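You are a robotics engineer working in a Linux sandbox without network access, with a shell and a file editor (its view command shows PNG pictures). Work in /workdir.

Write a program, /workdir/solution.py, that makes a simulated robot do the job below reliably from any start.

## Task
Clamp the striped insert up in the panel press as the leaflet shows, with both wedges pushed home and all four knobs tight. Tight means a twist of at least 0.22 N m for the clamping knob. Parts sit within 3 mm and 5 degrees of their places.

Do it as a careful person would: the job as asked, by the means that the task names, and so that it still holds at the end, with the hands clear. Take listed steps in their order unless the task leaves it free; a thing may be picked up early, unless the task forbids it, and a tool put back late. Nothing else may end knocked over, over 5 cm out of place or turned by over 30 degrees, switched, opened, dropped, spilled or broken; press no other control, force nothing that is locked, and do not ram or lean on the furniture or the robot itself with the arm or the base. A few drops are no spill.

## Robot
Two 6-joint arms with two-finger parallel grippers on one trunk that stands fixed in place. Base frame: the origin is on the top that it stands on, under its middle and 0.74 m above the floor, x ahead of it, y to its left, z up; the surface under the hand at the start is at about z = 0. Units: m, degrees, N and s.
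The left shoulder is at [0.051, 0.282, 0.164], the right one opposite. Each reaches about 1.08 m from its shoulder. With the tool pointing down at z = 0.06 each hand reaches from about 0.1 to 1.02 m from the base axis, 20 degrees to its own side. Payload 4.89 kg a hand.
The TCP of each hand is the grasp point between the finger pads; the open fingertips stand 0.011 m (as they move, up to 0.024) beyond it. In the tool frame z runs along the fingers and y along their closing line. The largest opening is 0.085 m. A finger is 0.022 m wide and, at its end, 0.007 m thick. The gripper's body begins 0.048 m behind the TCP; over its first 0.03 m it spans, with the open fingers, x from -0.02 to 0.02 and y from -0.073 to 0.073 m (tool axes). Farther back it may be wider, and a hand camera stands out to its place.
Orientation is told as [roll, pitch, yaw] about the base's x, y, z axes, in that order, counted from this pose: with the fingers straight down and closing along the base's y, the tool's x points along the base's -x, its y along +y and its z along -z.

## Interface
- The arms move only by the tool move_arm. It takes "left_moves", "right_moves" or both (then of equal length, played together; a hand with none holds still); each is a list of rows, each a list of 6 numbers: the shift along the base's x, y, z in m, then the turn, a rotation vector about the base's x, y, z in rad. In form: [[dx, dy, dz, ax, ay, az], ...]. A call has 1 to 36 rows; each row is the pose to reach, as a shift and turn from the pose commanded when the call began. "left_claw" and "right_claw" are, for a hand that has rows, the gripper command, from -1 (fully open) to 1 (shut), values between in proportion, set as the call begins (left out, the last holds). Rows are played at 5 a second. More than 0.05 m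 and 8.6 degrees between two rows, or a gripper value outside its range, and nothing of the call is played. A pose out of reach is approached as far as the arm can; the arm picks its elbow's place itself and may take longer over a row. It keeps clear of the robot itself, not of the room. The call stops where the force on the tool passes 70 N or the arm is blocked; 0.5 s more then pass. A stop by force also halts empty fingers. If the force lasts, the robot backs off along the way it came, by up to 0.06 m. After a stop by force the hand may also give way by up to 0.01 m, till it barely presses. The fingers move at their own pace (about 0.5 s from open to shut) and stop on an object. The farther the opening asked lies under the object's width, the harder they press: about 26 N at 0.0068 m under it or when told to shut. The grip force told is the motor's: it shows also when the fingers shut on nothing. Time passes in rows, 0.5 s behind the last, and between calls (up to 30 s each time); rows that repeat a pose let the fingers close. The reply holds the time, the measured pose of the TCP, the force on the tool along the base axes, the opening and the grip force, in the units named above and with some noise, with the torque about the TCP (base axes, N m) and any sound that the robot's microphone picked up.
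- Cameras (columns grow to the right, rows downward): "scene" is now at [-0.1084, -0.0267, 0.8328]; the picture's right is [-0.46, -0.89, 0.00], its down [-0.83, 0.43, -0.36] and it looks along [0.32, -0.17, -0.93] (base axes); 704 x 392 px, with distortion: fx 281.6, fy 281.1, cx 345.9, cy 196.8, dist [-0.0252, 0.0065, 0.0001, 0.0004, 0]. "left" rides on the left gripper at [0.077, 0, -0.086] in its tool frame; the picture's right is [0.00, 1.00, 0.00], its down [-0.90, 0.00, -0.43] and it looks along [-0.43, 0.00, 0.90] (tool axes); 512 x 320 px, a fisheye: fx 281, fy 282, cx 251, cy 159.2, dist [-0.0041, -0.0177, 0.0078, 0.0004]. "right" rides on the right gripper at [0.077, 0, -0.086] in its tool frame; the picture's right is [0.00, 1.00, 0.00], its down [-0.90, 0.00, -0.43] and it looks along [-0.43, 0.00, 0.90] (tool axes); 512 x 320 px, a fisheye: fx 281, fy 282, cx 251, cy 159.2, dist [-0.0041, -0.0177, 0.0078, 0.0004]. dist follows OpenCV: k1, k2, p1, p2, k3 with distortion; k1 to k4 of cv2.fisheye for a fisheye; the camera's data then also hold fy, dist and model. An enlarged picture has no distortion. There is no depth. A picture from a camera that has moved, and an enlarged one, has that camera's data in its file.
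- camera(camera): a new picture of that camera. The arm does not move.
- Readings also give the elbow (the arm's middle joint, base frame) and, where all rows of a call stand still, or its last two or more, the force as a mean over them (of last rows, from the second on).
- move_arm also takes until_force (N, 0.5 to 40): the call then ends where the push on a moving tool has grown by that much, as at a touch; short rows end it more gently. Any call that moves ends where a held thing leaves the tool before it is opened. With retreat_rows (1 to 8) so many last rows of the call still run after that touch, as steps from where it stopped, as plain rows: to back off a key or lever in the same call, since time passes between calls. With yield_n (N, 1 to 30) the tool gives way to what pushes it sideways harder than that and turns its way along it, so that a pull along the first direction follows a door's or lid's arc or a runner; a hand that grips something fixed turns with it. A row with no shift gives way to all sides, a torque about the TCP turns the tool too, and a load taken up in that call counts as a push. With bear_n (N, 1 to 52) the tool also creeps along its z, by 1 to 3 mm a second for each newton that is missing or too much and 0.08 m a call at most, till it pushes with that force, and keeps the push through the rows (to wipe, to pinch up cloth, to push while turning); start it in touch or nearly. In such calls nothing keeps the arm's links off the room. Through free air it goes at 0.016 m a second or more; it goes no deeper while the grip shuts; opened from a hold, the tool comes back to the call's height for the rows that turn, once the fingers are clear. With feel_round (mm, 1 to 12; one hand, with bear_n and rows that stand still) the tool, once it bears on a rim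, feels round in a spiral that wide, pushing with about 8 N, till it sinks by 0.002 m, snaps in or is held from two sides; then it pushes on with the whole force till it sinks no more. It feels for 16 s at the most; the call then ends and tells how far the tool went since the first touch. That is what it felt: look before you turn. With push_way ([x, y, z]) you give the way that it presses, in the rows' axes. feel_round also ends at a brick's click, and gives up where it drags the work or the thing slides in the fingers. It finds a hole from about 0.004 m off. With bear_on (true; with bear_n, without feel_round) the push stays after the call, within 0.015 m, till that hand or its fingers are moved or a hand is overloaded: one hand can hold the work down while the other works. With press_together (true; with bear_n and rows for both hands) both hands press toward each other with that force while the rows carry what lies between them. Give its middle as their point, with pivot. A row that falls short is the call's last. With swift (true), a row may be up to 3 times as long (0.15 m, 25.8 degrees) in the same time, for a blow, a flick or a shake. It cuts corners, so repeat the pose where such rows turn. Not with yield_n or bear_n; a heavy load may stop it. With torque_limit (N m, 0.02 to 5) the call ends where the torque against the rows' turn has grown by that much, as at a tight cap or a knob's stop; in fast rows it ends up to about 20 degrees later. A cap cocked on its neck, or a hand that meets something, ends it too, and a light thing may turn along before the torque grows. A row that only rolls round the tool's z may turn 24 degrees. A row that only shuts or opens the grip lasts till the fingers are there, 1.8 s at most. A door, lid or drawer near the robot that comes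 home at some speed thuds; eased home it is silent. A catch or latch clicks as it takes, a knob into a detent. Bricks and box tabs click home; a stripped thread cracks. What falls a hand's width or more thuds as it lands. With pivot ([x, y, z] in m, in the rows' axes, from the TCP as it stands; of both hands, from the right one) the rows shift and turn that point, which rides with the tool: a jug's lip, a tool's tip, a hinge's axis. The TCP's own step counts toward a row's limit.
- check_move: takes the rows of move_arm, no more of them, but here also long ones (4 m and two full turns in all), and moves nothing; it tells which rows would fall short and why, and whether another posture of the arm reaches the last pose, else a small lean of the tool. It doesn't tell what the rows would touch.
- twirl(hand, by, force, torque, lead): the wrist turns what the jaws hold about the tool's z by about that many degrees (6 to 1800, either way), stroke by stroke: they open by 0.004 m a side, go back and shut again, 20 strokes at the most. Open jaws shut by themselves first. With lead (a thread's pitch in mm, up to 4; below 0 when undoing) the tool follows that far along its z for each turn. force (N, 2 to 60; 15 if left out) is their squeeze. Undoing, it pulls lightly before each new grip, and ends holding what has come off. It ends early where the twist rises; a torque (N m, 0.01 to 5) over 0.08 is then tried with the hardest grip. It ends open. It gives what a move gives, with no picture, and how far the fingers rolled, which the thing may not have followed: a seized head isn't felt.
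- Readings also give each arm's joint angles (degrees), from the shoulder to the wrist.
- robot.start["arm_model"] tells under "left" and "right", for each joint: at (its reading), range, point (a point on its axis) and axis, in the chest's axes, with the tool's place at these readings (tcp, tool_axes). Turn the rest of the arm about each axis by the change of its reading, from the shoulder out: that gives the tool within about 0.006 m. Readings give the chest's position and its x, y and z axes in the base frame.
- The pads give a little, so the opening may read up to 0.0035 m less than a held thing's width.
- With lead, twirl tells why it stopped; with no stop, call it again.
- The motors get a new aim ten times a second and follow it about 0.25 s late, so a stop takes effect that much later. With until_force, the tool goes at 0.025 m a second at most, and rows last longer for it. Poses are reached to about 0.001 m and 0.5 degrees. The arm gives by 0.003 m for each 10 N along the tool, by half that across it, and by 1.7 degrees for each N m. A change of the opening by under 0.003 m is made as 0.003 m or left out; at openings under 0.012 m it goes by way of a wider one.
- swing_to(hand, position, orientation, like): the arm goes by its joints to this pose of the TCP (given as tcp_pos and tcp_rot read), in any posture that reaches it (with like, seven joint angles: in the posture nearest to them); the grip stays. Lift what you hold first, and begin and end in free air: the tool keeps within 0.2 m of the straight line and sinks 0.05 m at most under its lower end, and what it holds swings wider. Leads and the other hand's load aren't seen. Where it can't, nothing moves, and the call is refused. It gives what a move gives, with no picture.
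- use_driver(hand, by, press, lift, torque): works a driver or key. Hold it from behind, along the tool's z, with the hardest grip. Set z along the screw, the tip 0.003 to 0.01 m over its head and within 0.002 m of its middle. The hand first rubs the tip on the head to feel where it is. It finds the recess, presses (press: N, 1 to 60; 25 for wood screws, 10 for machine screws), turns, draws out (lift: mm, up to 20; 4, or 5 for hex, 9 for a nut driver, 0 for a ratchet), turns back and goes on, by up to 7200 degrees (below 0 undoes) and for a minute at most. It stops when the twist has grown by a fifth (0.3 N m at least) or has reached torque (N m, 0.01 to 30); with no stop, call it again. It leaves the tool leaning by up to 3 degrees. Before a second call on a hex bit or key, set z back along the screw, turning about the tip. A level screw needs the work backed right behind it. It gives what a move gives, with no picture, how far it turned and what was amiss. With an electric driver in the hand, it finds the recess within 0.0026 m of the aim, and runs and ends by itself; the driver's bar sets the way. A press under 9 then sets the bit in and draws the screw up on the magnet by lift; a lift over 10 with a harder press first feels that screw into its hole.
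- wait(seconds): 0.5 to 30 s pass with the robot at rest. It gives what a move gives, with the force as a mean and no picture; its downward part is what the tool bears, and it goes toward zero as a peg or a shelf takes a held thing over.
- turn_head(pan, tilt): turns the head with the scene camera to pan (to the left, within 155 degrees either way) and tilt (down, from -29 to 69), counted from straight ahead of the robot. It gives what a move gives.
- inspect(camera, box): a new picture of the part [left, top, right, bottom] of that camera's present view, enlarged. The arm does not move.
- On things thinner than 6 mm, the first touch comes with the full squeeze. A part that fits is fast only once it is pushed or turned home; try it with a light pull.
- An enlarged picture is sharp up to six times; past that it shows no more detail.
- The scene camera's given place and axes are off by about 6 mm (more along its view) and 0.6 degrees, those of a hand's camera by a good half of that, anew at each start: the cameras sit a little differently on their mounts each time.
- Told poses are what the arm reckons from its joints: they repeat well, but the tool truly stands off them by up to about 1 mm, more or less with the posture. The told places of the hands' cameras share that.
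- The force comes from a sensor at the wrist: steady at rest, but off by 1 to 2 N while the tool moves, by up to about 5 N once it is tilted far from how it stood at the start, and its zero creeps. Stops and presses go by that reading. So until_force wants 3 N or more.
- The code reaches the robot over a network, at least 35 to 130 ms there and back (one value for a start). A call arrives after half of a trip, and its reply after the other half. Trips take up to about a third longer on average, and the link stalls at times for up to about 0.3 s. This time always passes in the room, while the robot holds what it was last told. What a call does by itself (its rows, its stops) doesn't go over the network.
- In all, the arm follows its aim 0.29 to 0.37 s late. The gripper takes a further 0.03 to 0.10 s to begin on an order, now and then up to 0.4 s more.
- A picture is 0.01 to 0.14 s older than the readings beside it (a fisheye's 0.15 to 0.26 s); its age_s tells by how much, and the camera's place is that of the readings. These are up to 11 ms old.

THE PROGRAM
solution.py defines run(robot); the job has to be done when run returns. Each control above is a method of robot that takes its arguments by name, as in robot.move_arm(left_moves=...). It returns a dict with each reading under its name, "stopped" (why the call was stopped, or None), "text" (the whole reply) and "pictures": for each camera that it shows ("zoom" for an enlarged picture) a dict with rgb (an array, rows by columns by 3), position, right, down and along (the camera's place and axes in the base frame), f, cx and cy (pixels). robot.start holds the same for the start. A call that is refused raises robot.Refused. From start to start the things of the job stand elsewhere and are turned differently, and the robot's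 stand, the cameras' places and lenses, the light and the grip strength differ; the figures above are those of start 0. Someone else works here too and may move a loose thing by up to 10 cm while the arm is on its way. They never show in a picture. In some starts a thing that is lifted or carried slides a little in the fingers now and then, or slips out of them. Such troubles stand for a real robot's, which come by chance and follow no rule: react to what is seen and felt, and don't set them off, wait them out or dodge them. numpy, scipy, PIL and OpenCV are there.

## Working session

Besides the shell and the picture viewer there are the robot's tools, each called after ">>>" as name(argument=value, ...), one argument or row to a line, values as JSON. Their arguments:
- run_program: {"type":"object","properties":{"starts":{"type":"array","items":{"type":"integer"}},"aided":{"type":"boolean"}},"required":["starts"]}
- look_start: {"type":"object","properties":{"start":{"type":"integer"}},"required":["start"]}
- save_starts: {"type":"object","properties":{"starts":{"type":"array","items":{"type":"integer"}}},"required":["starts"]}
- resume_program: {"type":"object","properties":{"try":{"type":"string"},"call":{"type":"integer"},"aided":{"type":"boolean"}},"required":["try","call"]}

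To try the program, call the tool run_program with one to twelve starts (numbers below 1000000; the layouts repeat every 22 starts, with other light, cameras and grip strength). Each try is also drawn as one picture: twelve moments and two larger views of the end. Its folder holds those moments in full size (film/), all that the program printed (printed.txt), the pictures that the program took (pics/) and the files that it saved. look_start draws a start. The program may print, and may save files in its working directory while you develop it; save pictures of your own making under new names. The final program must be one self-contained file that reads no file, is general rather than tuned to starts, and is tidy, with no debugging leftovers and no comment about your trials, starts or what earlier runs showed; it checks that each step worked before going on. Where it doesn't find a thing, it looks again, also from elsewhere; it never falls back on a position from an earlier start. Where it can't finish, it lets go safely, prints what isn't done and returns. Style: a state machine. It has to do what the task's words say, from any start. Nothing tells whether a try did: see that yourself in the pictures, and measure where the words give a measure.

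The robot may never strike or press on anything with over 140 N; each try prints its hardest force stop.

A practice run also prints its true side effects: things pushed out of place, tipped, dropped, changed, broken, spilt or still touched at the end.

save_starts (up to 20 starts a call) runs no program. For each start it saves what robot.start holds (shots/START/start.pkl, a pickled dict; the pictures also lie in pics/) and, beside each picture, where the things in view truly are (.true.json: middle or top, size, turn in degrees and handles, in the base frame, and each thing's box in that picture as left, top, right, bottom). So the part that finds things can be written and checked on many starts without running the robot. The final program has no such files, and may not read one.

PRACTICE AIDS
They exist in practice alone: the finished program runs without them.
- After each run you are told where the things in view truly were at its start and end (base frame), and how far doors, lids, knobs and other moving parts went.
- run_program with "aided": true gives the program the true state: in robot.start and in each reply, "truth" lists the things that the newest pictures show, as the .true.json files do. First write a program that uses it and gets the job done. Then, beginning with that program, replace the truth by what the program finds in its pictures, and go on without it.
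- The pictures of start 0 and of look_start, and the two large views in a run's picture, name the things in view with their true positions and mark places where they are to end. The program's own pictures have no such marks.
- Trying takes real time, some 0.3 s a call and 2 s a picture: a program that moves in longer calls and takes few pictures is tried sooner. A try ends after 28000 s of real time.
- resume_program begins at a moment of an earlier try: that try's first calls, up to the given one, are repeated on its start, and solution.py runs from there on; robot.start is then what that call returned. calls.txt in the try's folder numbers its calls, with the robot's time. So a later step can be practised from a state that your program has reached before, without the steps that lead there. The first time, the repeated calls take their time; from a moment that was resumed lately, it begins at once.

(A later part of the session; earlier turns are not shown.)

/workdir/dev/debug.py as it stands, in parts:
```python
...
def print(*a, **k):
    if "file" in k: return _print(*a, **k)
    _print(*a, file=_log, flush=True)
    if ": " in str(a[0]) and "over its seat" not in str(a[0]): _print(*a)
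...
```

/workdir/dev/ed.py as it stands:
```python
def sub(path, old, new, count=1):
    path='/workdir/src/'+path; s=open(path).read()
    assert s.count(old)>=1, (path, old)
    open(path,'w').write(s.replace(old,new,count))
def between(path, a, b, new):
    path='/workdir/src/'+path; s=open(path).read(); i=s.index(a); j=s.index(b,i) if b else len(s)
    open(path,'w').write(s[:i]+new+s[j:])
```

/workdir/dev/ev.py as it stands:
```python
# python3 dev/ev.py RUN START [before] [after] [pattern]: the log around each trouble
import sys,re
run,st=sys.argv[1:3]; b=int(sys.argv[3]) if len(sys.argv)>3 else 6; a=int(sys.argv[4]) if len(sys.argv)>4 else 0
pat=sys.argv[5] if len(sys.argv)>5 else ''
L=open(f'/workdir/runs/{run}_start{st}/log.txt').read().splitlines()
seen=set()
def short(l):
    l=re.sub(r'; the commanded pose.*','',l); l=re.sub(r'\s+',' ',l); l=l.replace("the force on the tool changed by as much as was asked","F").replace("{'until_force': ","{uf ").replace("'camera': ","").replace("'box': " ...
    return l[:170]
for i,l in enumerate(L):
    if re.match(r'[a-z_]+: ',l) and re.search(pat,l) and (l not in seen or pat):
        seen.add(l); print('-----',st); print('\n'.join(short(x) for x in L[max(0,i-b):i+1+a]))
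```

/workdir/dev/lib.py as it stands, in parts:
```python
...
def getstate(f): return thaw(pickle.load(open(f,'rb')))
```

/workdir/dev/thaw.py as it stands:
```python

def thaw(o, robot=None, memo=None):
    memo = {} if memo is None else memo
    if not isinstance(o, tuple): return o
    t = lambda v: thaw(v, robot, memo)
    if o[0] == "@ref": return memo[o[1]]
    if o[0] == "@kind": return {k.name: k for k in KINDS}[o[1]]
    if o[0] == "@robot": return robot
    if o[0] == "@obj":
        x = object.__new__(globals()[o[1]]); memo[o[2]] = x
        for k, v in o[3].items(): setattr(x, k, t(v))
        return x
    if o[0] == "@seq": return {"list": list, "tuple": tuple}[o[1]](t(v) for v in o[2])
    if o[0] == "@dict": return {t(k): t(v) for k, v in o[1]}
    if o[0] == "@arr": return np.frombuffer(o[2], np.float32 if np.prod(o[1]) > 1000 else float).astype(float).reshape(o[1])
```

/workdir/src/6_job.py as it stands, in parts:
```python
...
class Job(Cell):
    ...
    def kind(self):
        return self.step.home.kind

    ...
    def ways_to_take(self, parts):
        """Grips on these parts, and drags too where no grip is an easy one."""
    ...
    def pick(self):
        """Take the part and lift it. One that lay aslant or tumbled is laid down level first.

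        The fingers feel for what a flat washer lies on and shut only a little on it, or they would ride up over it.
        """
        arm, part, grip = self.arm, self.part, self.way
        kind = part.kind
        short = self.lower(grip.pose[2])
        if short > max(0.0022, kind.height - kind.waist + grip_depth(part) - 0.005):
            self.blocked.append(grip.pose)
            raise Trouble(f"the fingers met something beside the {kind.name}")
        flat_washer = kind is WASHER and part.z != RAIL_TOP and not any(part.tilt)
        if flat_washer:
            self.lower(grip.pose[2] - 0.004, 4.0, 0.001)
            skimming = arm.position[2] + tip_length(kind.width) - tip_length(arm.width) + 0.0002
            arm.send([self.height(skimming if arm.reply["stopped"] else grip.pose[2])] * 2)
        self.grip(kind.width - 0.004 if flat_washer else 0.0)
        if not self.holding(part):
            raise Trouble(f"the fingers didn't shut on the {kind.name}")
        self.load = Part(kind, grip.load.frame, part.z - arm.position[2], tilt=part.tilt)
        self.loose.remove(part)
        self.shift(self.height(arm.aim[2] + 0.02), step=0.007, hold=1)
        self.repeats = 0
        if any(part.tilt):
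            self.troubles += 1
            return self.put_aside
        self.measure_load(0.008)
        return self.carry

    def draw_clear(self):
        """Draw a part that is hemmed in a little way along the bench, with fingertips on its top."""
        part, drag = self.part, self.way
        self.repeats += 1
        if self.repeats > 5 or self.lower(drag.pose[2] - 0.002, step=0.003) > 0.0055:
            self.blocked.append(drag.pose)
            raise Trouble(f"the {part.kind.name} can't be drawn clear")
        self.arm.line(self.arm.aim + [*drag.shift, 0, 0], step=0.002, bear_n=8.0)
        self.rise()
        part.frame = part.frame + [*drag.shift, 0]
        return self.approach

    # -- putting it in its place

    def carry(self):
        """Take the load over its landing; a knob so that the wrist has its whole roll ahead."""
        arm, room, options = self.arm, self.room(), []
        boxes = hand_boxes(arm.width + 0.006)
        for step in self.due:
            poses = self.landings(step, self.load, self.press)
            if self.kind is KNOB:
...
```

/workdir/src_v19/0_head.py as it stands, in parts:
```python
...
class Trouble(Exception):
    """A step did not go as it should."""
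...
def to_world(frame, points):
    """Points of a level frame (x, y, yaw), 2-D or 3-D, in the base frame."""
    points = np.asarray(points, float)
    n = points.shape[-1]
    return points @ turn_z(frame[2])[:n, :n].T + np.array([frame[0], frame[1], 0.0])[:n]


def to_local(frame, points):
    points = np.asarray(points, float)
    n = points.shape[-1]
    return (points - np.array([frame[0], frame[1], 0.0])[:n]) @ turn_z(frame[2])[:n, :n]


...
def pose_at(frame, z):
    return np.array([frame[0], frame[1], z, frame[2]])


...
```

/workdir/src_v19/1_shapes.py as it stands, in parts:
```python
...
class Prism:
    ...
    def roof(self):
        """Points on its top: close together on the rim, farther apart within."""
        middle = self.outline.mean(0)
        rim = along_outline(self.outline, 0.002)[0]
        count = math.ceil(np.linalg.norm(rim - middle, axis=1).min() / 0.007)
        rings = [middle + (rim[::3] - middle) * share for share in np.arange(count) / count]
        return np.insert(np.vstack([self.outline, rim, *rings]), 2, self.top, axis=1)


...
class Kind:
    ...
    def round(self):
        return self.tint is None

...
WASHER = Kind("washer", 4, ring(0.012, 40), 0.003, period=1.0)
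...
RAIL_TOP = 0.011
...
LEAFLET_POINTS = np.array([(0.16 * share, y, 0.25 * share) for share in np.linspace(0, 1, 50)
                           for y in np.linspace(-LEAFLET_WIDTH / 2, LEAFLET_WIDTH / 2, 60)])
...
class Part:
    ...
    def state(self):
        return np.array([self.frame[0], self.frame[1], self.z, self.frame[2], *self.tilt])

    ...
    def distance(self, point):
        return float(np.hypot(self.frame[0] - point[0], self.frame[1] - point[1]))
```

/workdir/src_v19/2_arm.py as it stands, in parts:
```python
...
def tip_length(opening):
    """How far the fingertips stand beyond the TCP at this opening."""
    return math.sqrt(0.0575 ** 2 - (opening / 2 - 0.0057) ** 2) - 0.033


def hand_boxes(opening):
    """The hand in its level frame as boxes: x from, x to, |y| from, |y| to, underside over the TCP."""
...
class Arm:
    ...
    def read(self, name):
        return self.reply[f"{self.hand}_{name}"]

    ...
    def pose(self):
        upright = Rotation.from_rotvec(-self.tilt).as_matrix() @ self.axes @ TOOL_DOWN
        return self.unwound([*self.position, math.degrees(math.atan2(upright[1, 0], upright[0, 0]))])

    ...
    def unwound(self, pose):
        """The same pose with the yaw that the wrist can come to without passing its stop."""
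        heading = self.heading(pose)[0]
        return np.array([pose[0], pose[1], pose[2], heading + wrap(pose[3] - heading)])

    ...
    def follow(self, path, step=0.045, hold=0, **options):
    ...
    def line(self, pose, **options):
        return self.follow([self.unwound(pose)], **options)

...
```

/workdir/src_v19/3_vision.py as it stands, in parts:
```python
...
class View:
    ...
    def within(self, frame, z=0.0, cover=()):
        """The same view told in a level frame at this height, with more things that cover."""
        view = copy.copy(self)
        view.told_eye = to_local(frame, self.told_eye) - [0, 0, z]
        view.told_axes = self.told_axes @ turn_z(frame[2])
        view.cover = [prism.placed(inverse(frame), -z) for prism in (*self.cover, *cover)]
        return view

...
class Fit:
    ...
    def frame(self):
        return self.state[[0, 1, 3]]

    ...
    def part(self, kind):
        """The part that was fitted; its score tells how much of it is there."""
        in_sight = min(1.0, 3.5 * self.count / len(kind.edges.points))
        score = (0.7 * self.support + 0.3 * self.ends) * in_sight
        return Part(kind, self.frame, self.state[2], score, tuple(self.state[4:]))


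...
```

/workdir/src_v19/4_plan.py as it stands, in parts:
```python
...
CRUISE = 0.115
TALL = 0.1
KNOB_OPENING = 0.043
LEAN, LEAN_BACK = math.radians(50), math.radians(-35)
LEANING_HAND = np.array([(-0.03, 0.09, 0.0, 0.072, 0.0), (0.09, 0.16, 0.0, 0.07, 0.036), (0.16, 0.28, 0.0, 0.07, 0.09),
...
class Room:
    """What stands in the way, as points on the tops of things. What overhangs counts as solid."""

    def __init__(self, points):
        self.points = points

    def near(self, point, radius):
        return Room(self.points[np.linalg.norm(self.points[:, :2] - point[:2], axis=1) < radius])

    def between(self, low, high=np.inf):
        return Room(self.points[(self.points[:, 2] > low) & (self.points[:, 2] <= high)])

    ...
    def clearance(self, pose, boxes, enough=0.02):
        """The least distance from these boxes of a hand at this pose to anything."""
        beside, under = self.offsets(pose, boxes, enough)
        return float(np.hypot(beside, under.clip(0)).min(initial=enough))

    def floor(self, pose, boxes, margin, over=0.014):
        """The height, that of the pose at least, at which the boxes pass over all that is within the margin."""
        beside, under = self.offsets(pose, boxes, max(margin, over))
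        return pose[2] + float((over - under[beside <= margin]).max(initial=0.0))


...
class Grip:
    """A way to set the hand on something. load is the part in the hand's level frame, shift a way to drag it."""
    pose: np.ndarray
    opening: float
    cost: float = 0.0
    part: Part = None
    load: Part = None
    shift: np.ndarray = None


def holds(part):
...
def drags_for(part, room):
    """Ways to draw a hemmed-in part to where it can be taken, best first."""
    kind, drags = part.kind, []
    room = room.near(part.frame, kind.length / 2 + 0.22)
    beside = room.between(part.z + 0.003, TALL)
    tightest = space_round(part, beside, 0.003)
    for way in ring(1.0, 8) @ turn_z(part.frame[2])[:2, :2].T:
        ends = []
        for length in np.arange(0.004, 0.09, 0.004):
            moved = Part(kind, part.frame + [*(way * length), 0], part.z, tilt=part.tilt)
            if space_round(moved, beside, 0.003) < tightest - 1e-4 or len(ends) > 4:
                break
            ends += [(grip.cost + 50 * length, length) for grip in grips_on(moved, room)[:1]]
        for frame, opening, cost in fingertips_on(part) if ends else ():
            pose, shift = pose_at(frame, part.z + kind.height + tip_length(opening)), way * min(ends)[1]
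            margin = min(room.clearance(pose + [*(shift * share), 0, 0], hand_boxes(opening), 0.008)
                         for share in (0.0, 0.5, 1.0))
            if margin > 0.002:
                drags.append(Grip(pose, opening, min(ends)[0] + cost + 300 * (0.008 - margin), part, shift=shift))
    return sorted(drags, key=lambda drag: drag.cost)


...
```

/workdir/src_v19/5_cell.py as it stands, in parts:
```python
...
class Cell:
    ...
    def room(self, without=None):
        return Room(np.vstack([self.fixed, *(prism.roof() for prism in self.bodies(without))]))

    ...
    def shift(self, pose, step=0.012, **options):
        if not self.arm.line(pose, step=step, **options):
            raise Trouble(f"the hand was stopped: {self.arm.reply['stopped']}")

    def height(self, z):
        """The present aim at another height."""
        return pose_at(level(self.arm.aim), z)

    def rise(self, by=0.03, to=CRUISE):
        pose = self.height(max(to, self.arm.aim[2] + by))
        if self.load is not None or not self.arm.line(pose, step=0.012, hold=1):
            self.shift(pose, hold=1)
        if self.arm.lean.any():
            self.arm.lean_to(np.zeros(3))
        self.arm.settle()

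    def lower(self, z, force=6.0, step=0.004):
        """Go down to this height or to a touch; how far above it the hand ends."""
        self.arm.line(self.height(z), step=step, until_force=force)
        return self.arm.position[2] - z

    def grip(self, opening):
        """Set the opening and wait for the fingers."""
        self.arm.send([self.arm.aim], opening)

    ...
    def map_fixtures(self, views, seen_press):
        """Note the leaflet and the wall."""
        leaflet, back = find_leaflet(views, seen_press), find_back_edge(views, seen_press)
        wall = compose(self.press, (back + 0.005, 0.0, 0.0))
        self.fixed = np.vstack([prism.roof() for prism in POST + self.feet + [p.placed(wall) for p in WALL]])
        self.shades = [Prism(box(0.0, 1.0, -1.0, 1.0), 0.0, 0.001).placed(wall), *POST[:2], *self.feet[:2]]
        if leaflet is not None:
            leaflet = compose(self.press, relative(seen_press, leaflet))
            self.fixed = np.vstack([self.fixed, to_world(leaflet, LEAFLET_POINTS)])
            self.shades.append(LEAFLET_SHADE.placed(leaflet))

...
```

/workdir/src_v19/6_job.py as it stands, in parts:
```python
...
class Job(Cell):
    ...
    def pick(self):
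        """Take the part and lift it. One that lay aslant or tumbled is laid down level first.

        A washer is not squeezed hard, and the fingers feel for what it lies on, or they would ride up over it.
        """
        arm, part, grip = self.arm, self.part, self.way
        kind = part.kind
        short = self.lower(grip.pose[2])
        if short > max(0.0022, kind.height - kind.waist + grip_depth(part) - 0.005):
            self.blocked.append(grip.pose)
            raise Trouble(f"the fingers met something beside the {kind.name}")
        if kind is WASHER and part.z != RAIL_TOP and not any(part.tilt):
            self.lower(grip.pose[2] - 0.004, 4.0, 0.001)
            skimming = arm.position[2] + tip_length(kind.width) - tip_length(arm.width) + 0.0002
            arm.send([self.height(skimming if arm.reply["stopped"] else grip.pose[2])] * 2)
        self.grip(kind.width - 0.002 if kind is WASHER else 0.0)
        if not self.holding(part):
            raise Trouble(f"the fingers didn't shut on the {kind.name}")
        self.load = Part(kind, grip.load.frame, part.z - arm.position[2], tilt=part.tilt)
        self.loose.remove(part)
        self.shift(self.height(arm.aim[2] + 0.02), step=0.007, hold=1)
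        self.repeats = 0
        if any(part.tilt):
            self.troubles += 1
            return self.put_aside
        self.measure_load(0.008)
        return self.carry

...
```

```bash
cd /workdir && PYTHONPATH=dev python3 - <<'E'
from ed import *
sub('6_job.py','''        if kind is WASHER and part.z != RAIL_TOP and not any(part.tilt):
''','''        flat_washer = kind is WASHER and part.z != RAIL_TOP and not any(part.tilt)
        if flat_washer:
''')
sub('6_job.py','self.grip(kind.width - 0.002 if kind is WASHER else 0.0)','self.grip(kind.width - 0.004 if flat_washer else 0.0)')
sub('6_job.py','A washer is not squeezed hard, and the fingers feel for what it lies on, or they would ride up over it.','The fingers feel for what a flat washer lies on and shut only a little on it, or they would ride up over it.')
E
grep -n "flat_washer" src/6_job.py
ls runs/028_start6/state_66* runs/028_start8/state_* | tail -40; cat dev/show.py
```

```text
175:        flat_washer = kind is WASHER and part.z != RAIL_TOP and not any(part.tilt)
176:        if flat_washer:
180:        self.grip(kind.width - 0.004 if flat_washer else 0.0)
runs/028_start8/state_266_search.pkl
runs/028_start8/state_275_approach.pkl
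runs/028_start8/state_275_recover.pkl
runs/028_start8/state_277_search.pkl
runs/028_start8/state_286_approach.pkl
runs/028_start8/state_286_recover.pkl
runs/028_start8/state_288_search.pkl
runs/028_start8/state_297_approach.pkl
runs/028_start8/state_297_recover.pkl
runs/028_start8/state_299_search.pkl
runs/028_start8/state_308_approach.pkl
runs/028_start8/state_311_close_in.pkl
runs/028_start8/state_311_recover.pkl
runs/028_start8/state_313_search.pkl
runs/028_start8/state_322_approach.pkl
runs/028_start8/state_322_recover.pkl
runs/028_start8/state_324_search.pkl
runs/028_start8/state_333_approach.pkl
runs/028_start8/state_333_recover.pkl
runs/028_start8/state_335_search.pkl
runs/028_start8/state_344_approach.pkl
runs/028_start8/state_344_give_up.pkl
runs/028_start8/state_346_finish.pkl
runs/028_start8/state_348_report.pkl
runs/028_start8/state_50_approach.pkl
runs/028_start8/state_53_close_in.pkl
runs/028_start8/state_55_pick.pkl
runs/028_start8/state_59_carry.pkl
runs/028_start8/state_61_seat.pkl
runs/028_start8/state_66_let_go.pkl
runs/028_start8/state_68_push_up.pkl
runs/028_start8/state_74_check.pkl
runs/028_start8/state_75_approach.pkl
runs/028_start8/state_75_tick_off.pkl
runs/028_start8/state_82_close_in.pkl
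runs/028_start8/state_84_pick.pkl
runs/028_start8/state_88_carry.pkl
runs/028_start8/state_90_seat.pkl
runs/028_start8/state_95_let_go.pkl
runs/028_start8/state_97_push_up.pkl
# python3 dev/show.py OUT COLS SCALE RUN_START:call ...
import sys,pickle,numpy as np
from PIL import Image
out,cols,scale=sys.argv[1],int(sys.argv[2]),float(sys.argv[3]); ims=[]
for a in sys.argv[4:]:
    r,c=a.split(':'); crop=None
    if '@' in c: c,crop=c.split('@'); crop=[int(v) for v in crop.split(',')]
    im=Image.fromarray(pickle.load(open(f'/workdir/runs/{r}/look_{c}.pkl','rb'))['view']['rgb'])
    if crop: im=im.crop(crop).resize((512,512),Image.LANCZOS)
    ims.append(im.resize((int(im.width*scale),int(im.height*scale)),Image.LANCZOS))
w=max(i.width for i in ims);h=max(i.height for i in ims)
W=Image.new('RGB',(w*cols,h*((len(ims)+cols-1)//cols)))
for k,i in enumerate(ims): W.paste(i,((k%cols)*w,(k//cols)*h))
W.save(out)
```

```bash
cd /workdir && python3 dev/ev.py 028 8 8 0 "wedge" | grep -v fit_stray | head -40; ls shots/6/pics shots/8/pics
```

```text
----- 8
 # 239 inspect {'left', [202, 0, 302, 161]}
 fit press_in d [ 0.02 -0.07 0. -0. 0. 0. ] sup 0.88 100
 fit inspect_seat d [-0.01 0.43 -0.26 0.18 0.29 0. ] sup 1.0 58
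== tick_off wedge call 239 t 460 cpu 36
== approach wedge call 239 t 460 cpu 36
 # 241 l 26 [ 0.5432 0.2899 0.1082 -90. ] 0.085 err [ 0.3 -0.4 -0.6] [0.0, 0.1] F [ 0. -0.1 1.3] w 0.0851 
 # 242 inspect {'left', [215, 45, 398, 222]}
== close_in wedge call 242 t 467 cpu 37
close_in: there is no room to take the wedge
----- 8
 scan wedge [0.5892 0.2899] found [(array([ 0.5942, 0.2908, 0. , -99.1027, 0. , 0. ]), np.float64(0.95))]
 truth [([0.593, 0.29, 0.006], -99.0, 0, [0.0, 0.012])]
== approach wedge call 253 t 480 cpu 39
approach: no hand can get at a wedge
----- 8
 scan wedge [0.5942 0.2908] found [(array([ 0.5943, 0.2908, 0. , -99.0681, 0. , 0. ]), np.float64(0.92))]
 truth [([0.593, 0.29, 0.006], -99.0, 0, [0.0, 0.012])]
== approach wedge call 264 t 493 cpu 42
approach: no hand can get at a wedge
----- 8
 scan wedge [0.5943 0.2908] found [(array([ 0.5941, 0.2907, 0. , -99.054 , 0. , 0. ]), np.float64(0.92))]
 truth [([0.593, 0.29, 0.006], -99.0, 0, [0.0, 0.012])]
== approach wedge call 275 t 503 cpu 45
approach: no hand can get at a wedge
----- 8
 scan wedge [0.5941 0.2907] found [(array([ 0.5941, 0.2908, 0. , -99.078 , 0. , 0. ]), np.float64(0.92))]
 truth [([0.593, 0.29, 0.006], -99.0, 0, [0.0, 0.012])]
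== approach wedge call 286 t 515 cpu 47
approach: no hand can get at a wedge
----- 8
 scan wedge [0.5941 0.2908] found [(array([ 0.5942, 0.2906, 0. , -99.0757, 0. , 0. ]), np.float64(0.92))]
 truth [([0.593, 0.29, 0.006], -99.0, 0, [0.0, 0.012])]
== approach wedge call 297 t 526 cpu 50
approach: no hand can get at a wedge
----- 8
 scan wedge [0.5942 0.2906] found [(array([ 0.594 , 0.2907, 0. , -99.0688, 0. , 0. ]), np.float64(0.92))]
 truth [([0.593, 0.29, 0.006], -99.0, 0, [0.0, 0.012])]
== approach wedge call 308 t 537 cpu 53
 # 310 l 19 [ 0.5441 0.2665 0.1082 -90. ] 0.085 err [-0.3 0.7 0.3] [-0.3, 0.0] F [0.2 0. 1.2] w 0.0851 
shots/6/pics:
000_left.json
000_left.png
000_left.true.json
000_right.json
000_right.png
000_right.true.json
000_scene.json
000_scene.png
000_scene.true.json

shots/8/pics:
000_left.json
000_left.png
000_left.true.json
000_right.json
000_right.png
000_right.true.json
000_scene.json
000_scene.png
000_scene.true.json
```

```bash
cd /workdir && ls runs/028_start6/state_6[6-9]* runs/028_start6/look_6[6-9]*; ls runs/028_start8/look_24* runs/028_start8/look_25*; python3 - <<'E'
import sys
sys.path.insert(0,'dev')
from lib import *
for f in ('runs/028_start6/state_666_close_in.pkl','runs/028_start8/state_242_close_in.pkl'):
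    try: j=getstate(f)
    except Exception as e: print(f,e); continue
    print('press',j.press,'part',j.part.state)
    P=j.fixed; 
    for lo,hi in ((.22,.23),(.99,1.01)):
        Q=P[(P[:,2]>lo)&(P[:,2]<hi)&(P[:,0]>.5)]
        L=to_local(j.press,Q)
        print(' z',lo,'x',Q[:,0].min(),'local',L.min(0),L.max(0))
    Q=P[(P[:,2]>.02)&(P[:,0]>.45)&(P[:,2]<.2)]; print(' leaflet',Q.min(0),Q.max(0))
    print(' local part',to_local(j.press,j.part.frame[:2]))
    print([(p.kind.name,p.state[:4]) for p in j.loose if p.distance(j.part.frame)<.25])
E
```

```text
runs/028_start6/look_66.pkl
runs/028_start6/look_662.pkl
runs/028_start6/look_666.pkl
runs/028_start6/look_671.pkl
runs/028_start6/look_674.pkl
runs/028_start6/look_677.pkl
runs/028_start6/look_682.pkl
runs/028_start6/look_685.pkl
runs/028_start6/look_688.pkl
runs/028_start6/look_69.pkl
runs/028_start6/look_693.pkl
runs/028_start6/look_696.pkl
runs/028_start6/look_699.pkl
runs/028_start6/state_661_check.pkl
runs/028_start6/state_662_approach.pkl
runs/028_start6/state_662_tick_off.pkl
runs/028_start6/state_666_close_in.pkl
runs/028_start6/state_666_recover.pkl
runs/028_start6/state_668_search.pkl
runs/028_start6/state_677_approach.pkl
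runs/028_start6/state_677_recover.pkl
runs/028_start6/state_679_search.pkl
runs/028_start6/state_688_approach.pkl
runs/028_start6/state_688_recover.pkl
runs/028_start6/state_690_search.pkl
runs/028_start6/state_699_approach.pkl
runs/028_start6/state_699_recover.pkl
runs/028_start8/look_242.pkl
runs/028_start8/look_247.pkl
runs/028_start8/look_250.pkl
runs/028_start8/look_253.pkl
runs/028_start8/look_258.pkl
press [ 0.3034 -0.1202 -0.1032] part [ 0.6031  0.1561  0.     19.1536  0.      0.    ]
 z 0.22 x 0.6211864948272705 local [ 0.3174 -0.211   0.2245] [0.3854 0.9003 0.2296]
 z 0.99 x 0.6491864323616028 local [ 0.3454 -0.8997  1.    ] [0.3956 0.9003 1.    ]
 leaflet [ 0.5146 -0.3318  0.0204] [0.6303 0.0886 0.199 ]
 local part [0.2993 0.2769]
[('knob', array([ 0.6031,  0.1561,  0.    , 19.1536]))]
press [ 0.3052 -0.0706  0.0096] part [  0.5941   0.2908   0.     -99.1279   0.       0.    ]
 z 0.22 x 0.6197677254676819 local [ 0.3147 -0.2098  0.2245] [0.3837 0.901  0.2296]
 z 0.99 x 0.6477676630020142 local [ 0.3427 -0.899   1.    ] [0.3953 0.901  1.    ]
 leaflet [ 0.5144 -0.2808  0.0204] [0.6301 0.1396 0.199 ]
 local part [0.289  0.3614]
[('washer', array([0.3886, 0.2113, 0.011 , 0.    ])), ('knob', array([  0.4581,   0.2052,   0.    , -15.0188])), ('knob', array([ 0.4355,  0.2967,  0.    , -5.9702])), ('wedge', array([  0.5941,   0.2908,   0.    , -99.1279]))]
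```

```bash
cd /workdir && grep -c "== draw_clear" runs/0{17,18,28}_start*/log.txt | grep -v ":0"; grep -h -A5 "== draw_clear" runs/028_start*/log.txt | sed 's/  */ /g' | cut -c1-150 | head -60; grep -h "== draw_clear" runs/0{17,18}_start*/log.txt | awk '{print $3}' | sort | uniq -c
```

```text
runs/017_start0/log.txt:2
runs/017_start10/log.txt:1
runs/017_start12/log.txt:1
runs/017_start17/log.txt:3
runs/017_start6/log.txt:1
runs/017_start7/log.txt:2
runs/017_start8/log.txt:2
runs/017_start9/log.txt:2
runs/018_start1/log.txt:2
runs/018_start11/log.txt:1
runs/018_start13/log.txt:3
runs/018_start14/log.txt:1
runs/018_start15/log.txt:4
runs/018_start16/log.txt:3
runs/018_start18/log.txt:7
runs/018_start19/log.txt:1
runs/018_start2/log.txt:7
runs/018_start4/log.txt:1
runs/028_start0/log.txt:2
runs/028_start1/log.txt:2
runs/028_start10/log.txt:4
runs/028_start12/log.txt:2
runs/028_start17/log.txt:4
runs/028_start3/log.txt:1
runs/028_start4/log.txt:2
runs/028_start6/log.txt:2
runs/028_start7/log.txt:3
runs/028_start9/log.txt:2
== draw_clear maple stave call 178 t 330 cpu 36
 # 179 r 11 [ 0.4636 -0.1032 0.0328 3.2119] {'until_force': 6.0} err [ 0.6 -0.3 1.7] [0.0, 0.2] F [-1.1 -0.7 3.8] w 0.0523 
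 # 180 r 4 [ 0.4716 -0.1028 0.0328 3.2119] {'bear_n': 8.0} err [-0.1 0.2 1.4] [0.0, 0.1] F [-4.4 -0.8 7.7] w 0.0526 
 # 181 r 8 [ 0.4715 -0.1026 0.115 3.3 ] err [ 0.1 -0.3 -3. ] [0.0, 0.2] F [-0.2 -0.4 -0.3] w 0.0523 
== approach maple stave call 181 t 337 cpu 36
 # 183 r 15 [ 0.471 -0.0918 0.1124 -86.7881] 0.048 err [ 0.5 -0.6 0.5] [-0.1, -0.3] F [-0.3 -0.6 0.5] w 0.0484 
--
== draw_clear wedge call 268 t 486 cpu 41
 # 269 l 11 [ 0.5464 0.215 0.0212 -90. ] {'until_force': 6.0} err [ 1.3 -0.1 1.9] [0.6, -0.1] F [0.4 0.1 5.9] w 0.0854 
 # 270 l 26 [ 0.5002 0.2388 0.0212 -90. ] {'bear_n': 8.0} err [ 2.2 -0.5 1.7] [1.0, -0.2] F [ 2.6 -2.5 7.4] w 0.0854 
 # 271 l 9 [ 0.5024 0.2383 0.115 -90.2983] err [-2.4 0.5 -4. ] [-0.8, -0.1] F [ 0.4 0. -1.2] w 0.085 
== approach wedge call 271 t 498 cpu 41
 # 273 l 20 [ 0.5532 0.2169 0.1124 -72.2039] 0.0334 err [ 0.2 -0.1 0.3] [0.0, 0.2] F [-0.4 -0.8 0.6] w 0.0331 
--
== draw_clear wedge call 240 t 450 cpu 40
 # 241 r 11 [ 0.4438 -0.0123 0.0345 -2.6594] {'until_force': 6.0} err [-0. 0.6 1.6] [0.1, 0.0] F [-0.8 -0.4 4.4] w 0.012 
 # 242 r 14 [ 0.4718 -0.0136 0.0345 -2.6594] {'bear_n': 8.0} err [-0.6 1.3 1.7] [0.1, 0.2] F [-4.4 -0.6 8.6] w 0.012 
 # 243 r 8 [ 0.4712 -0.0123 0.115 -2.6002] err [ 0.2 -0.9 -3.1] [0.1, -0.3] F [-0.1 0.1 -0.3] w 0.012 
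== approach wedge call 243 t 459 cpu 40
 # 245 r 15 [ 0.4679 0.0097 0.1124 87.3406] 0.0334 err [ 0.2 -0.3 0.3] [-0.2, 0.2] F [-0.4 -0.3 0.3] w 0.034 
--
== draw_clear knob call 516 t 936 cpu 54
 # 517 l 11 [ 0.5444 0.2767 0.0332 -90. ] {'until_force': 6.0} err [ 0.4 -0.5 1.2] [0.1, -0.1] F [-1.4 0. 3.3] w 0.0853 
 # 518 l 14 [ 0.5169 0.2714 0.0332 -90. ] {'bear_n': 8.0} err [1.9 0. 0.4] [1.0, 0.0] F [1.5 2.9 9.9] w 0.0857 
 # 519 l 8 [ 0.5188 0.2714 0.115 -90. ] err [-2.7 -0.6 -4. ] [-0.8, 0.0] F [-0.4 0.7 -0.8] w 0.0853 
== approach knob call 519 t 945 cpu 54
 # 521 l 17 [ 0.5629 0.2714 0.1202 10.9224] 0.05 err [ 0.3 0.4 -0.2] [-0.2, -0.1] F [-0.9 0.1 -0.1] w 0.0504 
--
== draw_clear maple stave call 159 t 309 cpu 34
 # 160 l 11 [ 0.1497 -0.2898 0.0328 0.4265] {'until_force': 6.0} err [ 0.6 -0.1 1.9] [-0.1, 0.0] F [0.4 0. 3.5] w 0.0529 
 # 161 l 2 [ 0.1537 -0.2898 0.0328 0.4265] {'bear_n': 8.0} err [-0.1 -0.4 1.9] [0.0, 0.0] F [-0.3 1.1 7.2] w 0.0529 
 # 162 l 8 [ 0.1536 -0.2902 0.115 0.7 ] err [ 0. 0.9 -3.7] [0.0, 0.0] F [ 0. -0.1 -0.5] w 0.0521 
== approach maple stave call 162 t 316 cpu 34
 # 164 l 22 [ 0.1536 -0.2788 0.1124 -89.5735] 0.048 err [ 0.3 -0.3 0.1] [-0.1, 0.2] F [ 0.8 0.1 -0.5] w 0.0481 
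--
== draw_clear maple stave call 167 t 327 cpu 35
 # 168 l 11 [ 0.1529 -0.291 0.0328 0.5032] {'until_force': 6.0} err [-0.1 -0.5 1.9] [0.0, 0.1] F [-0.2 0.8 4.7] w 0.0524 
 # 169 l 2 [ 0.1529 -0.287 0.0328 0.5032] {'bear_n': 8.0} err [-0. -2.1 1.6] [-0.4, 0.1] F [-0.6 -2.7 7.2] w 0.0532 
 # 170 l 8 [ 0.1529 -0.2891 0.115 0.2003] err [ 0.1 1.8 -3.2] [0.3, 0.1] F [ 0.6 -0.3 -0.6] w 0.0521 
== approach maple stave call 170 t 333 cpu 35
 # 172 l 15 [ 0.1528 -0.276 0.1124 -89.4968] 0.048 err [0.4 0.1 0.1] [-0.2, -0.3] F [ 0.5 -0.6 -0.5] w 0.0481 
--
== draw_clear pressure bar call 224 t 435 cpu 39
 # 225 r 11 [ 0.5663 -0.3977 0.0308 72.6627] {'until_force': 6.0} err [ 0.3 -0.5 1.7] [-0.1, -0.3] F [0. 0.5 3.7] w 0.0529 
 # 226 r 6 [ 0.5627 -0.4091 0.0308 72.6627] {'bear_n': 8.0} err [0.4 0.8 1.4] [-0.1, -0.5] F [0.8 4. 7.5] w 0.0529 
 # 227 r 8 [ 0.5631 -0.4083 0.115 72.4996] err [-1.1 -1.1 -3.4] [-0.1, 0.1] F [ 0.7 0.4 -0.6] w 0.0524 
== approach pressure bar call 227 t 442 cpu 39
 # 229 r 15 [ 0.5537 -0.4011 0.1143 -17.3373] 0.029 err [0. 0.3 0.2] [-0.1, -0.1] F [ 0.8 0.4 -0.3] w 0.0297 
--
== draw_clear knob call 596 t 1092 cpu 75
 # 597 r 11 [0.1808 0.3053 0.0332 0. ] {'until_force': 6.0} err [0.6 0.6 1.3] [0.0, 0.0] F [ 0.2 -0.4 3.3] w 0.0856 
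 # 598 r 6 [0.1922 0.3016 0.0332 0. ] {'bear_n': 8.0} err [-0.3 1.2 0.6] [0.6, 0.0] F [-2. 1.1 7.3] w 0.0856 
 # 599 r 8 [0.1919 0.3028 0.115 0.2 ] err [ 0.6 -1.5 -3.6] [-0.6, 0.0] F [ 0.5 -0.1 -1.1] w 0.0853 
== approach knob call 599 t 1099 cpu 75
 # 600 check ["row 20 (row 20: the arm would meet the robot's body; short by 0.009 m and 0.0 degrees; n
--
== draw_clear wedge call 235 t 428 cpu 38
 # 236 l 11 [ 0.4538 -0.0004 0.0345 -4.3601] {'until_force': 6.0} err [ 0.9 -0.1 1.7] [0.1, 0.1] F [-0.4 1.1 5.4] w 0.0115 
 # 237 l 4 [ 0.4617 -0.001 0.0345 -4.3601] {'bear_n': 8.0} err [-0.1 -0.9 1.5] [0.0, 0.3] F [-3. 0.3 6.3] w 0.0115 
 # 238 l 8 [ 0.4616 -0.0019 0.115 -4.6 ] err [ 0.7 1.5 -2.2] [0.1, -0.2] F [ 0.2 0.1 -0.3] w 0.0121 
      5 caul
      1 knob
     10 maple
      7 padauk
      5 walnut
      1 washer
     15 wedge
```

```bash
cd /workdir && python3 dev/show.py /tmp/a.png 2 1 028_start6:666 028_start8:242
```

```text
(no output)
```

View /tmp/a.png

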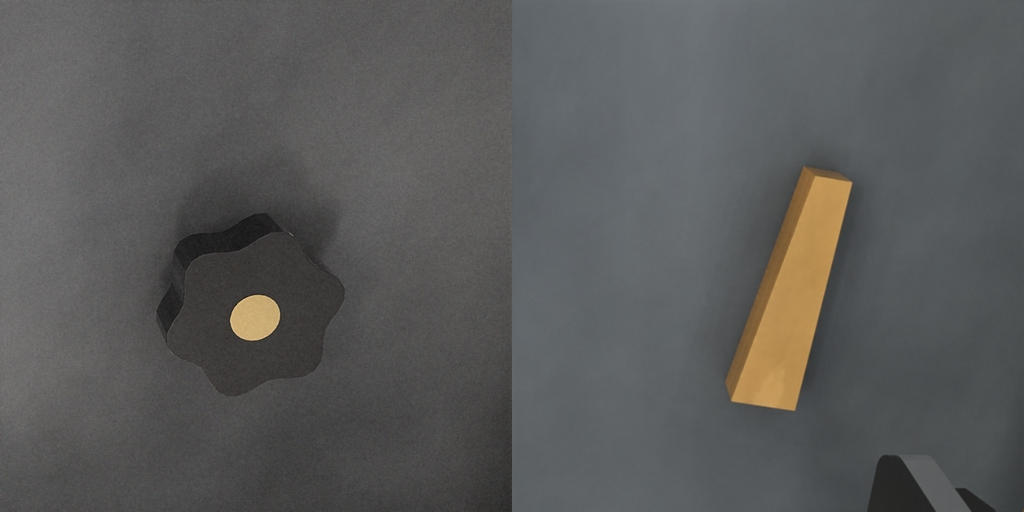

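```bash
cd /workdir && cat dev/thaw.py && cat resume.py && grep -n "roof()\|\.points\b" src/4_plan.py src/5_cell.py src/6_job.py | cut -c1-170
```

```text
def thaw(o, robot=None, memo=None):
    memo = {} if memo is None else memo
    if not isinstance(o, tuple): return o
    t = lambda v: thaw(v, robot, memo)
    if o[0] == "@ref": return memo[o[1]]
    if o[0] == "@kind": return {k.name: k for k in KINDS}[o[1]]
    if o[0] == "@robot": return robot
    if o[0] == "@obj":
        x = object.__new__(globals()[o[1]]); memo[o[2]] = x
        for k, v in o[3].items(): setattr(x, k, t(v))
        return x
    if o[0] == "@seq": return {"list": list, "tuple": tuple}[o[1]](t(v) for v in o[2])
    if o[0] == "@dict": return {t(k): t(v) for k, v in o[1]}
    if o[0] == "@arr": return np.frombuffer(o[2], np.float32 if np.prod(o[1]) > 1000 else float).astype(float).reshape(o[1])
# python3 resume.py runs/X/state_N_name.pkl [more states] [extra.py]: builds a solution.py that goes on from the state that matches
import sys,os,base64,zlib,re
S=[]
for f in [a for a in sys.argv[1:] if a.endswith('.pkl')]:
    n,name=re.search(r'state_(\d+)_(\w+)\.pkl',f).groups()
    S.append((int(n),name,base64.b64encode(zlib.compress(open(f,'rb').read())).decode())); print(f.split('/')[-2],'resume at call',n)
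open('/tmp/res.py','w').write(open('/workdir/dev/thaw.py').read()+f"""
import base64, zlib
STATES = {S!r}
def _run(robot):
    jobs = [(thaw(pickle.loads(zlib.decompress(base64.b64decode(b))), robot), n, name) for n, name, b in STATES]
    job, CALLS[0], name = min(jobs, key=lambda j: abs(j[0].arm.reply["t"] - robot.start["t"]) + 1000 * np.linalg.norm(j[0].arm.position - robot.start[j[0].arm.hand + "_tcp_pos"])) if len(jobs) > 1 else jobs[0]
    JOB[0] = job
    if 'experiment' in globals(): return experiment(job)
    job.run(getattr(job, name))
""")
os.system('/workdir/build.sh /workdir/dev/debug.py /tmp/res.py '+' '.join(a for a in sys.argv[1:] if a.endswith('.py')))
src/4_plan.py:16:        self.points = points
src/4_plan.py:19:        return Room(self.points[np.linalg.norm(self.points[:, :2] - point[:2], axis=1) < radius])
src/4_plan.py:22:        return Room(self.points[(self.points[:, 2] > low) & (self.points[:, 2] <= high)])
src/4_plan.py:26:        points = self.points[self.points[:, 2] > pose[2] + boxes[:, 4].min() - enough]
src/5_cell.py:17:        self.fixed = np.vstack([prism.roof() for prism in POST + self.feet])
src/5_cell.py:37:        return Room(np.vstack([self.fixed, *(prism.roof() for prism in self.bodies(without))]))
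src/5_cell.py:180:        self.fixed = np.vstack([prism.roof() for prism in POST + self.feet + [p.placed(wall) for p in WALL]])
src/5_cell.py:226:            self.fixed = np.vstack([self.fixed, ridge.placed(line).roof()])
src/5_cell.py:245:            if space_round(part, Room(other.body.roof()), 0.035) < 0.035:
src/5_cell.py:279:        corners = posed(part.placed(self.press).state, kind.edges.points)
src/5_cell.py:298:        under = Room(np.vstack([self.fixed, *(prism.roof() for prism in self.bodies(loose=[]))]))
src/5_cell.py:323:        points = posed(part.state, (WHOLE_KNOB if part.kind is KNOB else part.kind.edges).points)
src/5_cell.py:326:        borne = sunk > -0.005 or cdist(points, Room(self.fixed).near(part.frame, 0.13).points).min(initial=1.0) < 0.007
```

```bash
cd /workdir && PYTHONPATH=dev python3 - <<'E'
from ed import *
sub('1_shapes.py','''        """Points on its top: close together on the rim, farther apart within."""''','''        """Points on its top, each with its foot's height: close together on the rim, farther apart within."""''')
sub('1_shapes.py','return np.insert(np.vstack([self.outline, rim, *rings]), 2, self.top, axis=1)','return np.insert(np.vstack([self.outline, rim, *rings]), [2, 2], [self.top, self.foot], axis=1)')
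sub('5_cell.py','self.fixed = np.vstack([self.fixed, to_world(leaflet, LEAFLET_POINTS)])','self.fixed = np.vstack([self.fixed, np.insert(to_world(leaflet, LEAFLET_POINTS), 3, 0.0, axis=1)])')
sub('5_cell.py','''        borne = sunk > -0.005 or cdist(points, Room(self.fixed).near(part.frame, 0.13).points).min(initial=1.0) < 0.007
''','''        fixed = Room(self.fixed).near(part.frame, 0.13).points[:, :3]
        borne = sunk > -0.005 or cdist(points, fixed).min(initial=1.0) < 0.007
''')
sub('4_plan.py','''    """What stands in the way, as points on the tops of things. What overhangs counts as solid."""''','''    """What stands in the way, as points (x, y, top, foot). What overhangs counts as solid, except in a passage."""''')
sub('4_plan.py','''    def floor(self''','''    def passage(self, pose, boxes, enough):
        """The clearance of a hand that comes in low, so that all but its wrist passes under what overhangs."""
        over = self.points[:, 3] > pose[2] + HAND_LENGTH
        return min(Room(self.points[~over]).clearance(pose, boxes, enough),
                   Room(self.points[over]).clearance(pose, boxes[-2:], enough))

    def floor(self''')
sub('4_plan.py','TALL = 0.1\n','TALL = 0.1\nHAND_LENGTH = 0.12\n')
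sub('4_plan.py','''    """A way to set the hand on something. load is the part in the hand's level frame, shift a way to drag it."""''','''    """A way to set the hand on something. load is the part in the hand's level frame.

    shift is a way to drag the part. A hand that stoops comes down where the drag ends, and goes in low from there.
    """''')
sub('4_plan.py','''    shift: np.ndarray = None
''','''    shift: np.ndarray = None
    stoops: bool = False
''')
between('4_plan.py','            pose, shift = pose_at(frame, part.z + kind.height','    return sorted(drags','''            pose, shift = pose_at(frame, part.z + kind.height + tip_length(opening)), np.r_[way * min(ends)[1], 0, 0]
            boxes = hand_boxes(opening)
            margin = min(room.clearance(pose + shift, boxes, 0.008),
                         *(room.passage(pose + shift * share, boxes, 0.008) for share in (0.0, 0.5)))
            if margin > 0.002:
                stoops = room.clearance(pose, boxes, 0.008) < margin
                cost += min(ends)[0] + 300 * (0.008 - margin) + 0.5 * stoops
                drags.append(Grip(pose + shift * stoops, opening, cost, part, shift=shift, stoops=stoops))
''')
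between('6_job.py','        part, drag = self.part, self.way\n        self.repeats += 1','    # -- putting it in its place','''        arm, part, drag = self.arm, self.part, self.way
        over = drag.pose + [0, 0, 0.008, 0]
        self.repeats += 1
        touches = (self.repeats <= 5
                   and arm.follow([arm.unwound(over), arm.unwound(over - drag.shift * drag.stoops)], step=0.005, until_force=8.0)
                   and self.lower(drag.pose[2] - 0.002, step=0.003) < 0.0055)
        if touches:
            arm.line(arm.aim + drag.shift, step=0.002, bear_n=8.0)
            part.frame = part.frame + drag.shift[:3]
        if drag.stoops:
            arm.follow([self.height(max(over[2], arm.aim[2])), arm.unwound(over)], step=0.012)
        if not touches:
            self.blocked.append(drag.pose)
            raise Trouble(f"the {part.kind.name} can't be drawn clear")
        self.rise()
        return self.approach

''')
E
sed -n '/def draw_clear/,/def carry/p' src/6_job.py; sed -n '/def drags_for/,/def sweep/p' src/4_plan.py
python3 - <<'E'
s=open('/workdir/dev/thaw.py').read()
s=s.replace('''        for k, v in o[3].items(): setattr(x, k, t(v))
''','''        for k, v in o[3].items(): setattr(x, k, t(v))
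        if o[1] == "Job" and x.fixed.shape[1] == 3: x.fixed = np.column_stack([x.fixed, 0.17 * (abs(x.fixed[:, 2] - 0.225) < 1e-5)])
''')
open('/workdir/dev/thaw.py','w').write(s)
E
python3 - <<'E'
import sys
sys.path.insert(0,'/workdir/dev')
from lib import *
for f in ('runs/028_start6/state_666_close_in.pkl','runs/028_start8/state_242_close_in.pkl'):
    j=getstate('/workdir/'+f); t=time.time()
    w=j.ways_to_take([j.part]); print(len(w),time.time()-t)
    for g in sorted(w,key=lambda g:g.cost)[:6]: print('  ',g.pose,g.shift,g.stoops,round(g.cost,2),g.opening)
E
```

```text
    def draw_clear(self):
        """Draw a part that is hemmed in a little way along the bench, with fingertips on its top."""
        arm, part, drag = self.arm, self.part, self.way
        over = drag.pose + [0, 0, 0.008, 0]
        self.repeats += 1
        touches = (self.repeats <= 5
                   and arm.follow([arm.unwound(over), arm.unwound(over - drag.shift * drag.stoops)], step=0.005, until_force=8.0)
                   and self.lower(drag.pose[2] - 0.002, step=0.003) < 0.0055)
        if touches:
            arm.line(arm.aim + drag.shift, step=0.002, bear_n=8.0)
            part.frame = part.frame + drag.shift[:3]
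        if drag.stoops:
            arm.follow([self.height(max(over[2], arm.aim[2])), arm.unwound(over)], step=0.012)
        if not touches:
            self.blocked.append(drag.pose)
            raise Trouble(f"the {part.kind.name} can't be drawn clear")
        self.rise()
        return self.approach

    # -- putting it in its place

    def carry(self):
def drags_for(part, room):
    """Ways to draw a hemmed-in part to where it can be taken, best first."""
    kind, drags = part.kind, []
    room = room.near(part.frame, kind.length / 2 + 0.22)
    beside = room.between(part.z + 0.003, TALL)
    tightest = space_round(part, beside, 0.003)
    for way in ring(1.0, 8) @ turn_z(part.frame[2])[:2, :2].T:
        ends = []
        for length in np.arange(0.004, 0.09, 0.004):
            moved = Part(kind, part.frame + [*(way * length), 0], part.z, tilt=part.tilt)
            if space_round(moved, beside, 0.003) < tightest - 1e-4 or len(ends) > 4:
                break
            ends += [(grip.cost + 50 * length, length) for grip in grips_on(moved, room)[:1]]
        for frame, opening, cost in fingertips_on(part) if ends else ():
            pose, shift = pose_at(frame, part.z + kind.height + tip_length(opening)), np.r_[way * min(ends)[1], 0, 0]
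            boxes = hand_boxes(opening)
            margin = min(room.clearance(pose + shift, boxes, 0.008),
                         *(room.passage(pose + shift * share, boxes, 0.008) for share in (0.0, 0.5)))
            if margin > 0.002:
                stoops = room.clearance(pose, boxes, 0.008) < margin
                cost += min(ends)[0] + 300 * (0.008 - margin) + 0.5 * stoops
                drags.append(Grip(pose + shift * stoops, opening, cost, part, shift=shift, stoops=stoops))
    return sorted(drags, key=lambda drag: drag.cost)


def sweep(arm, pose, room):
20 0.46166348457336426
   [  0.5119   0.1907   0.0352 255.    ] [-0.0468  0.0227  0.      0.    ] True 6.91 0.085
   [  0.5103   0.1788   0.0352 270.    ] [-0.0468  0.0227  0.      0.    ] True 6.91 0.085
   [ 0.5119  0.1907  0.0352 75.    ] [-0.0468  0.0227  0.      0.    ] True 6.93 0.085
   [  0.4869   0.1431   0.0352 255.    ] [-0.0718 -0.0249  0.      0.    ] True 8.02 0.085
   [  0.4854   0.1312   0.0352 270.    ] [-0.0718 -0.0249  0.      0.    ] True 8.02 0.085
   [ 0.4869  0.1431  0.0352 75.    ] [-0.0718 -0.0249  0.      0.    ] True 8.04 0.085
60 0.5607409477233887
   [ 0.5109  0.3208  0.0232 60.    ] [-0.0434  0.007   0.      0.    ] True 6.49 0.085
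   [  0.5109   0.2748   0.0232 300.    ] [-0.0434  0.007   0.      0.    ] True 6.49 0.085
   [ 0.506   0.2603  0.0232 90.    ] [-0.0421 -0.0305  0.      0.    ] True 6.95 0.085
   [  0.506    0.2603   0.0232 270.    ] [-0.0421 -0.0305  0.      0.    ] True 6.95 0.085
   [ 0.5122  0.2833  0.0232 60.    ] [-0.0421 -0.0305  0.      0.    ] True 7.49 0.085
   [ 0.5063  0.3097  0.0232 75.    ] [-0.0434  0.007   0.      0.    ] True 7.62 0.085
```

```bash
cd /workdir && PYTHONPATH=dev python3 - <<'E'
from ed import *
sub('6_job.py','        over = drag.pose + [0, 0, 0.008, 0]\n','        over = arm.unwound(drag.pose + [0, 0, 0.008, 0])\n')
sub('6_job.py','arm.follow([arm.unwound(over), arm.unwound(over - drag.shift * drag.stoops)], step','arm.follow([over, over - drag.shift * drag.stoops], step')
sub('6_job.py','arm.aim[2])), arm.unwound(over)], step','arm.aim[2])), over], step')
E
for s in 5 7 10 6; do python3 dev/ev.py 028 $s 5 0 "beside|didn't shut on the maple|show in the hand"; done; python3 dev/ev.py 028 17 8 0 "where it was"
```

```text
----- 5
 # 53 inspect {'right', [104, 0, 398, 274]}
== close_in maple stave call 53 t 130 cpu 29
 # 55 r 7 [ 0.4128 -0.3198 0.0574 -95.6517] 0.048 err [-0.1 -0.2 0.3] [0.1, 0.0] F [-0.1 -0.6 1.7] w 0.048 
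== pick maple stave call 55 t 132 cpu 29
 # 56 r 8 [ 0.4128 -0.3198 0.0274 -95.6517] {uf 6.0} err [ 0.9 -0.1 7.5] [0.2, 0.0] F [ 0.2 -0.9 1.2] w 0.0485 stopped in row 8 (right hand): F
pick: the fingers met something beside the maple stave
----- 7
 # 56 inspect {'left', [106, 0, 399, 269]}
== close_in maple stave call 56 t 144 cpu 28
 # 58 l 7 [ 0.2429 -0.3512 0.0574 -93.0202] 0.043 err [-0.3 -0.2 -0.2] [-0.2, 0.0] F [-0.3 -0.6 -0.2] w 0.0432 
== pick maple stave call 58 t 148 cpu 28
 # 59 l 8 [ 0.2429 -0.3512 0.0274 -93.0202] {uf 6.0} err [ 0. -0.4 8.4] [-0.3, 0.0] F [-0.2 0.4 1.5] w 0.0432 stopped in row 8 (left hand): F
pick: the fingers met something beside the maple stave
----- 10
 fit fit_held d [-0.07 -0.19 -0.02 -0.55 -0.03 0. ] sup 0.46 54
 fit fit_held d [-0.01 -0.24 0. -0.56 -0.14 0. ] sup 0.42 53
 fit fit_held d [-0.06 -0.34 0.76 0.16 -3.55 0. ] sup 0.67 64
 fit fit_held d [-0.06 -0.36 0.9 0.13 -3.38 0. ] sup 0.67 64
 fit fit_held d [-0.03 -0.33 0.62 -0.1 -2.27 0. ] sup 0.61 61
seat: the maple stave doesn't show in the hand as it should
----- 10
 # 314 inspect {'left', [80, 0, 423, 302]}
== close_in caul call 314 t 606 cpu 44
 # 316 l 7 [ 0.2779 0.1039 0.0602 -2.0904] 0.038 err [0.7 0.2 0.3] [0.2, 0.1] F [ 0.7 -0.1 0.5] w 0.0381 
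== pick caul call 316 t 610 cpu 44
 # 317 l 8 [ 0.2779 0.1039 0.0302 -2.0904] {uf 6.0} err [ 1.2 -0.6 12.6] [0.1, 0.1] F [0.2 0. 1.3] w 0.0381 stopped in row 7 (left hand): F
pick: the fingers met something beside the caul
----- 6
== close_in maple stave call 57 t 149 cpu 29
 # 59 l 7 [ 0.0386 -0.2355 0.0574 -4.0433] 0.048 err [-0.4 0.2 0.5] [-0.1, 0.1] F [-0.3 -0.8 0.5] w 0.0484 
== pick maple stave call 59 t 152 cpu 29
 # 60 l 8 [ 0.0386 -0.2355 0.0274 -4.0433] {uf 6.0} err [-0.5 0.4 0.1] [-0.1, 0.1] F [-0.2 -0.8 0.1] w 0.0484 
 # 61 l 1 [ 0.0386 -0.2355 0.0274 -4.0433] 0.0 err [-0.5 0.4 0.1] [-0.1, 0.1] F [-0.3 -0.7 0. ] w 0.0 
pick: the fingers didn't shut on the maple stave
----- 17
== check washer call 403 t 696 cpu 51
 # 404 inspect {'left', [198, 124, 300, 214]}
 fit press_in d [0.21 0.27 0. 0.01 0. 0. ] sup 0.83 66
 fit inspect_seat d [-0.22 -0.17 -0.65 0. 0. 0. ] sup 1.0 40
== tick_off washer call 404 t 696 cpu 51
== approach knob call 404 t 696 cpu 51
 # 406 l 20 [ 0.467 0.172 0.1202 -59.3185] 0.05 err [-0.2 -0.5 0. ] [-0.4, -0.5] F [-0.3 -0.3 -0.5] w 0.05 
 # 407 inspect {'left', [182, 65, 321, 195]}
approach: the knob isn't where it was seen
```

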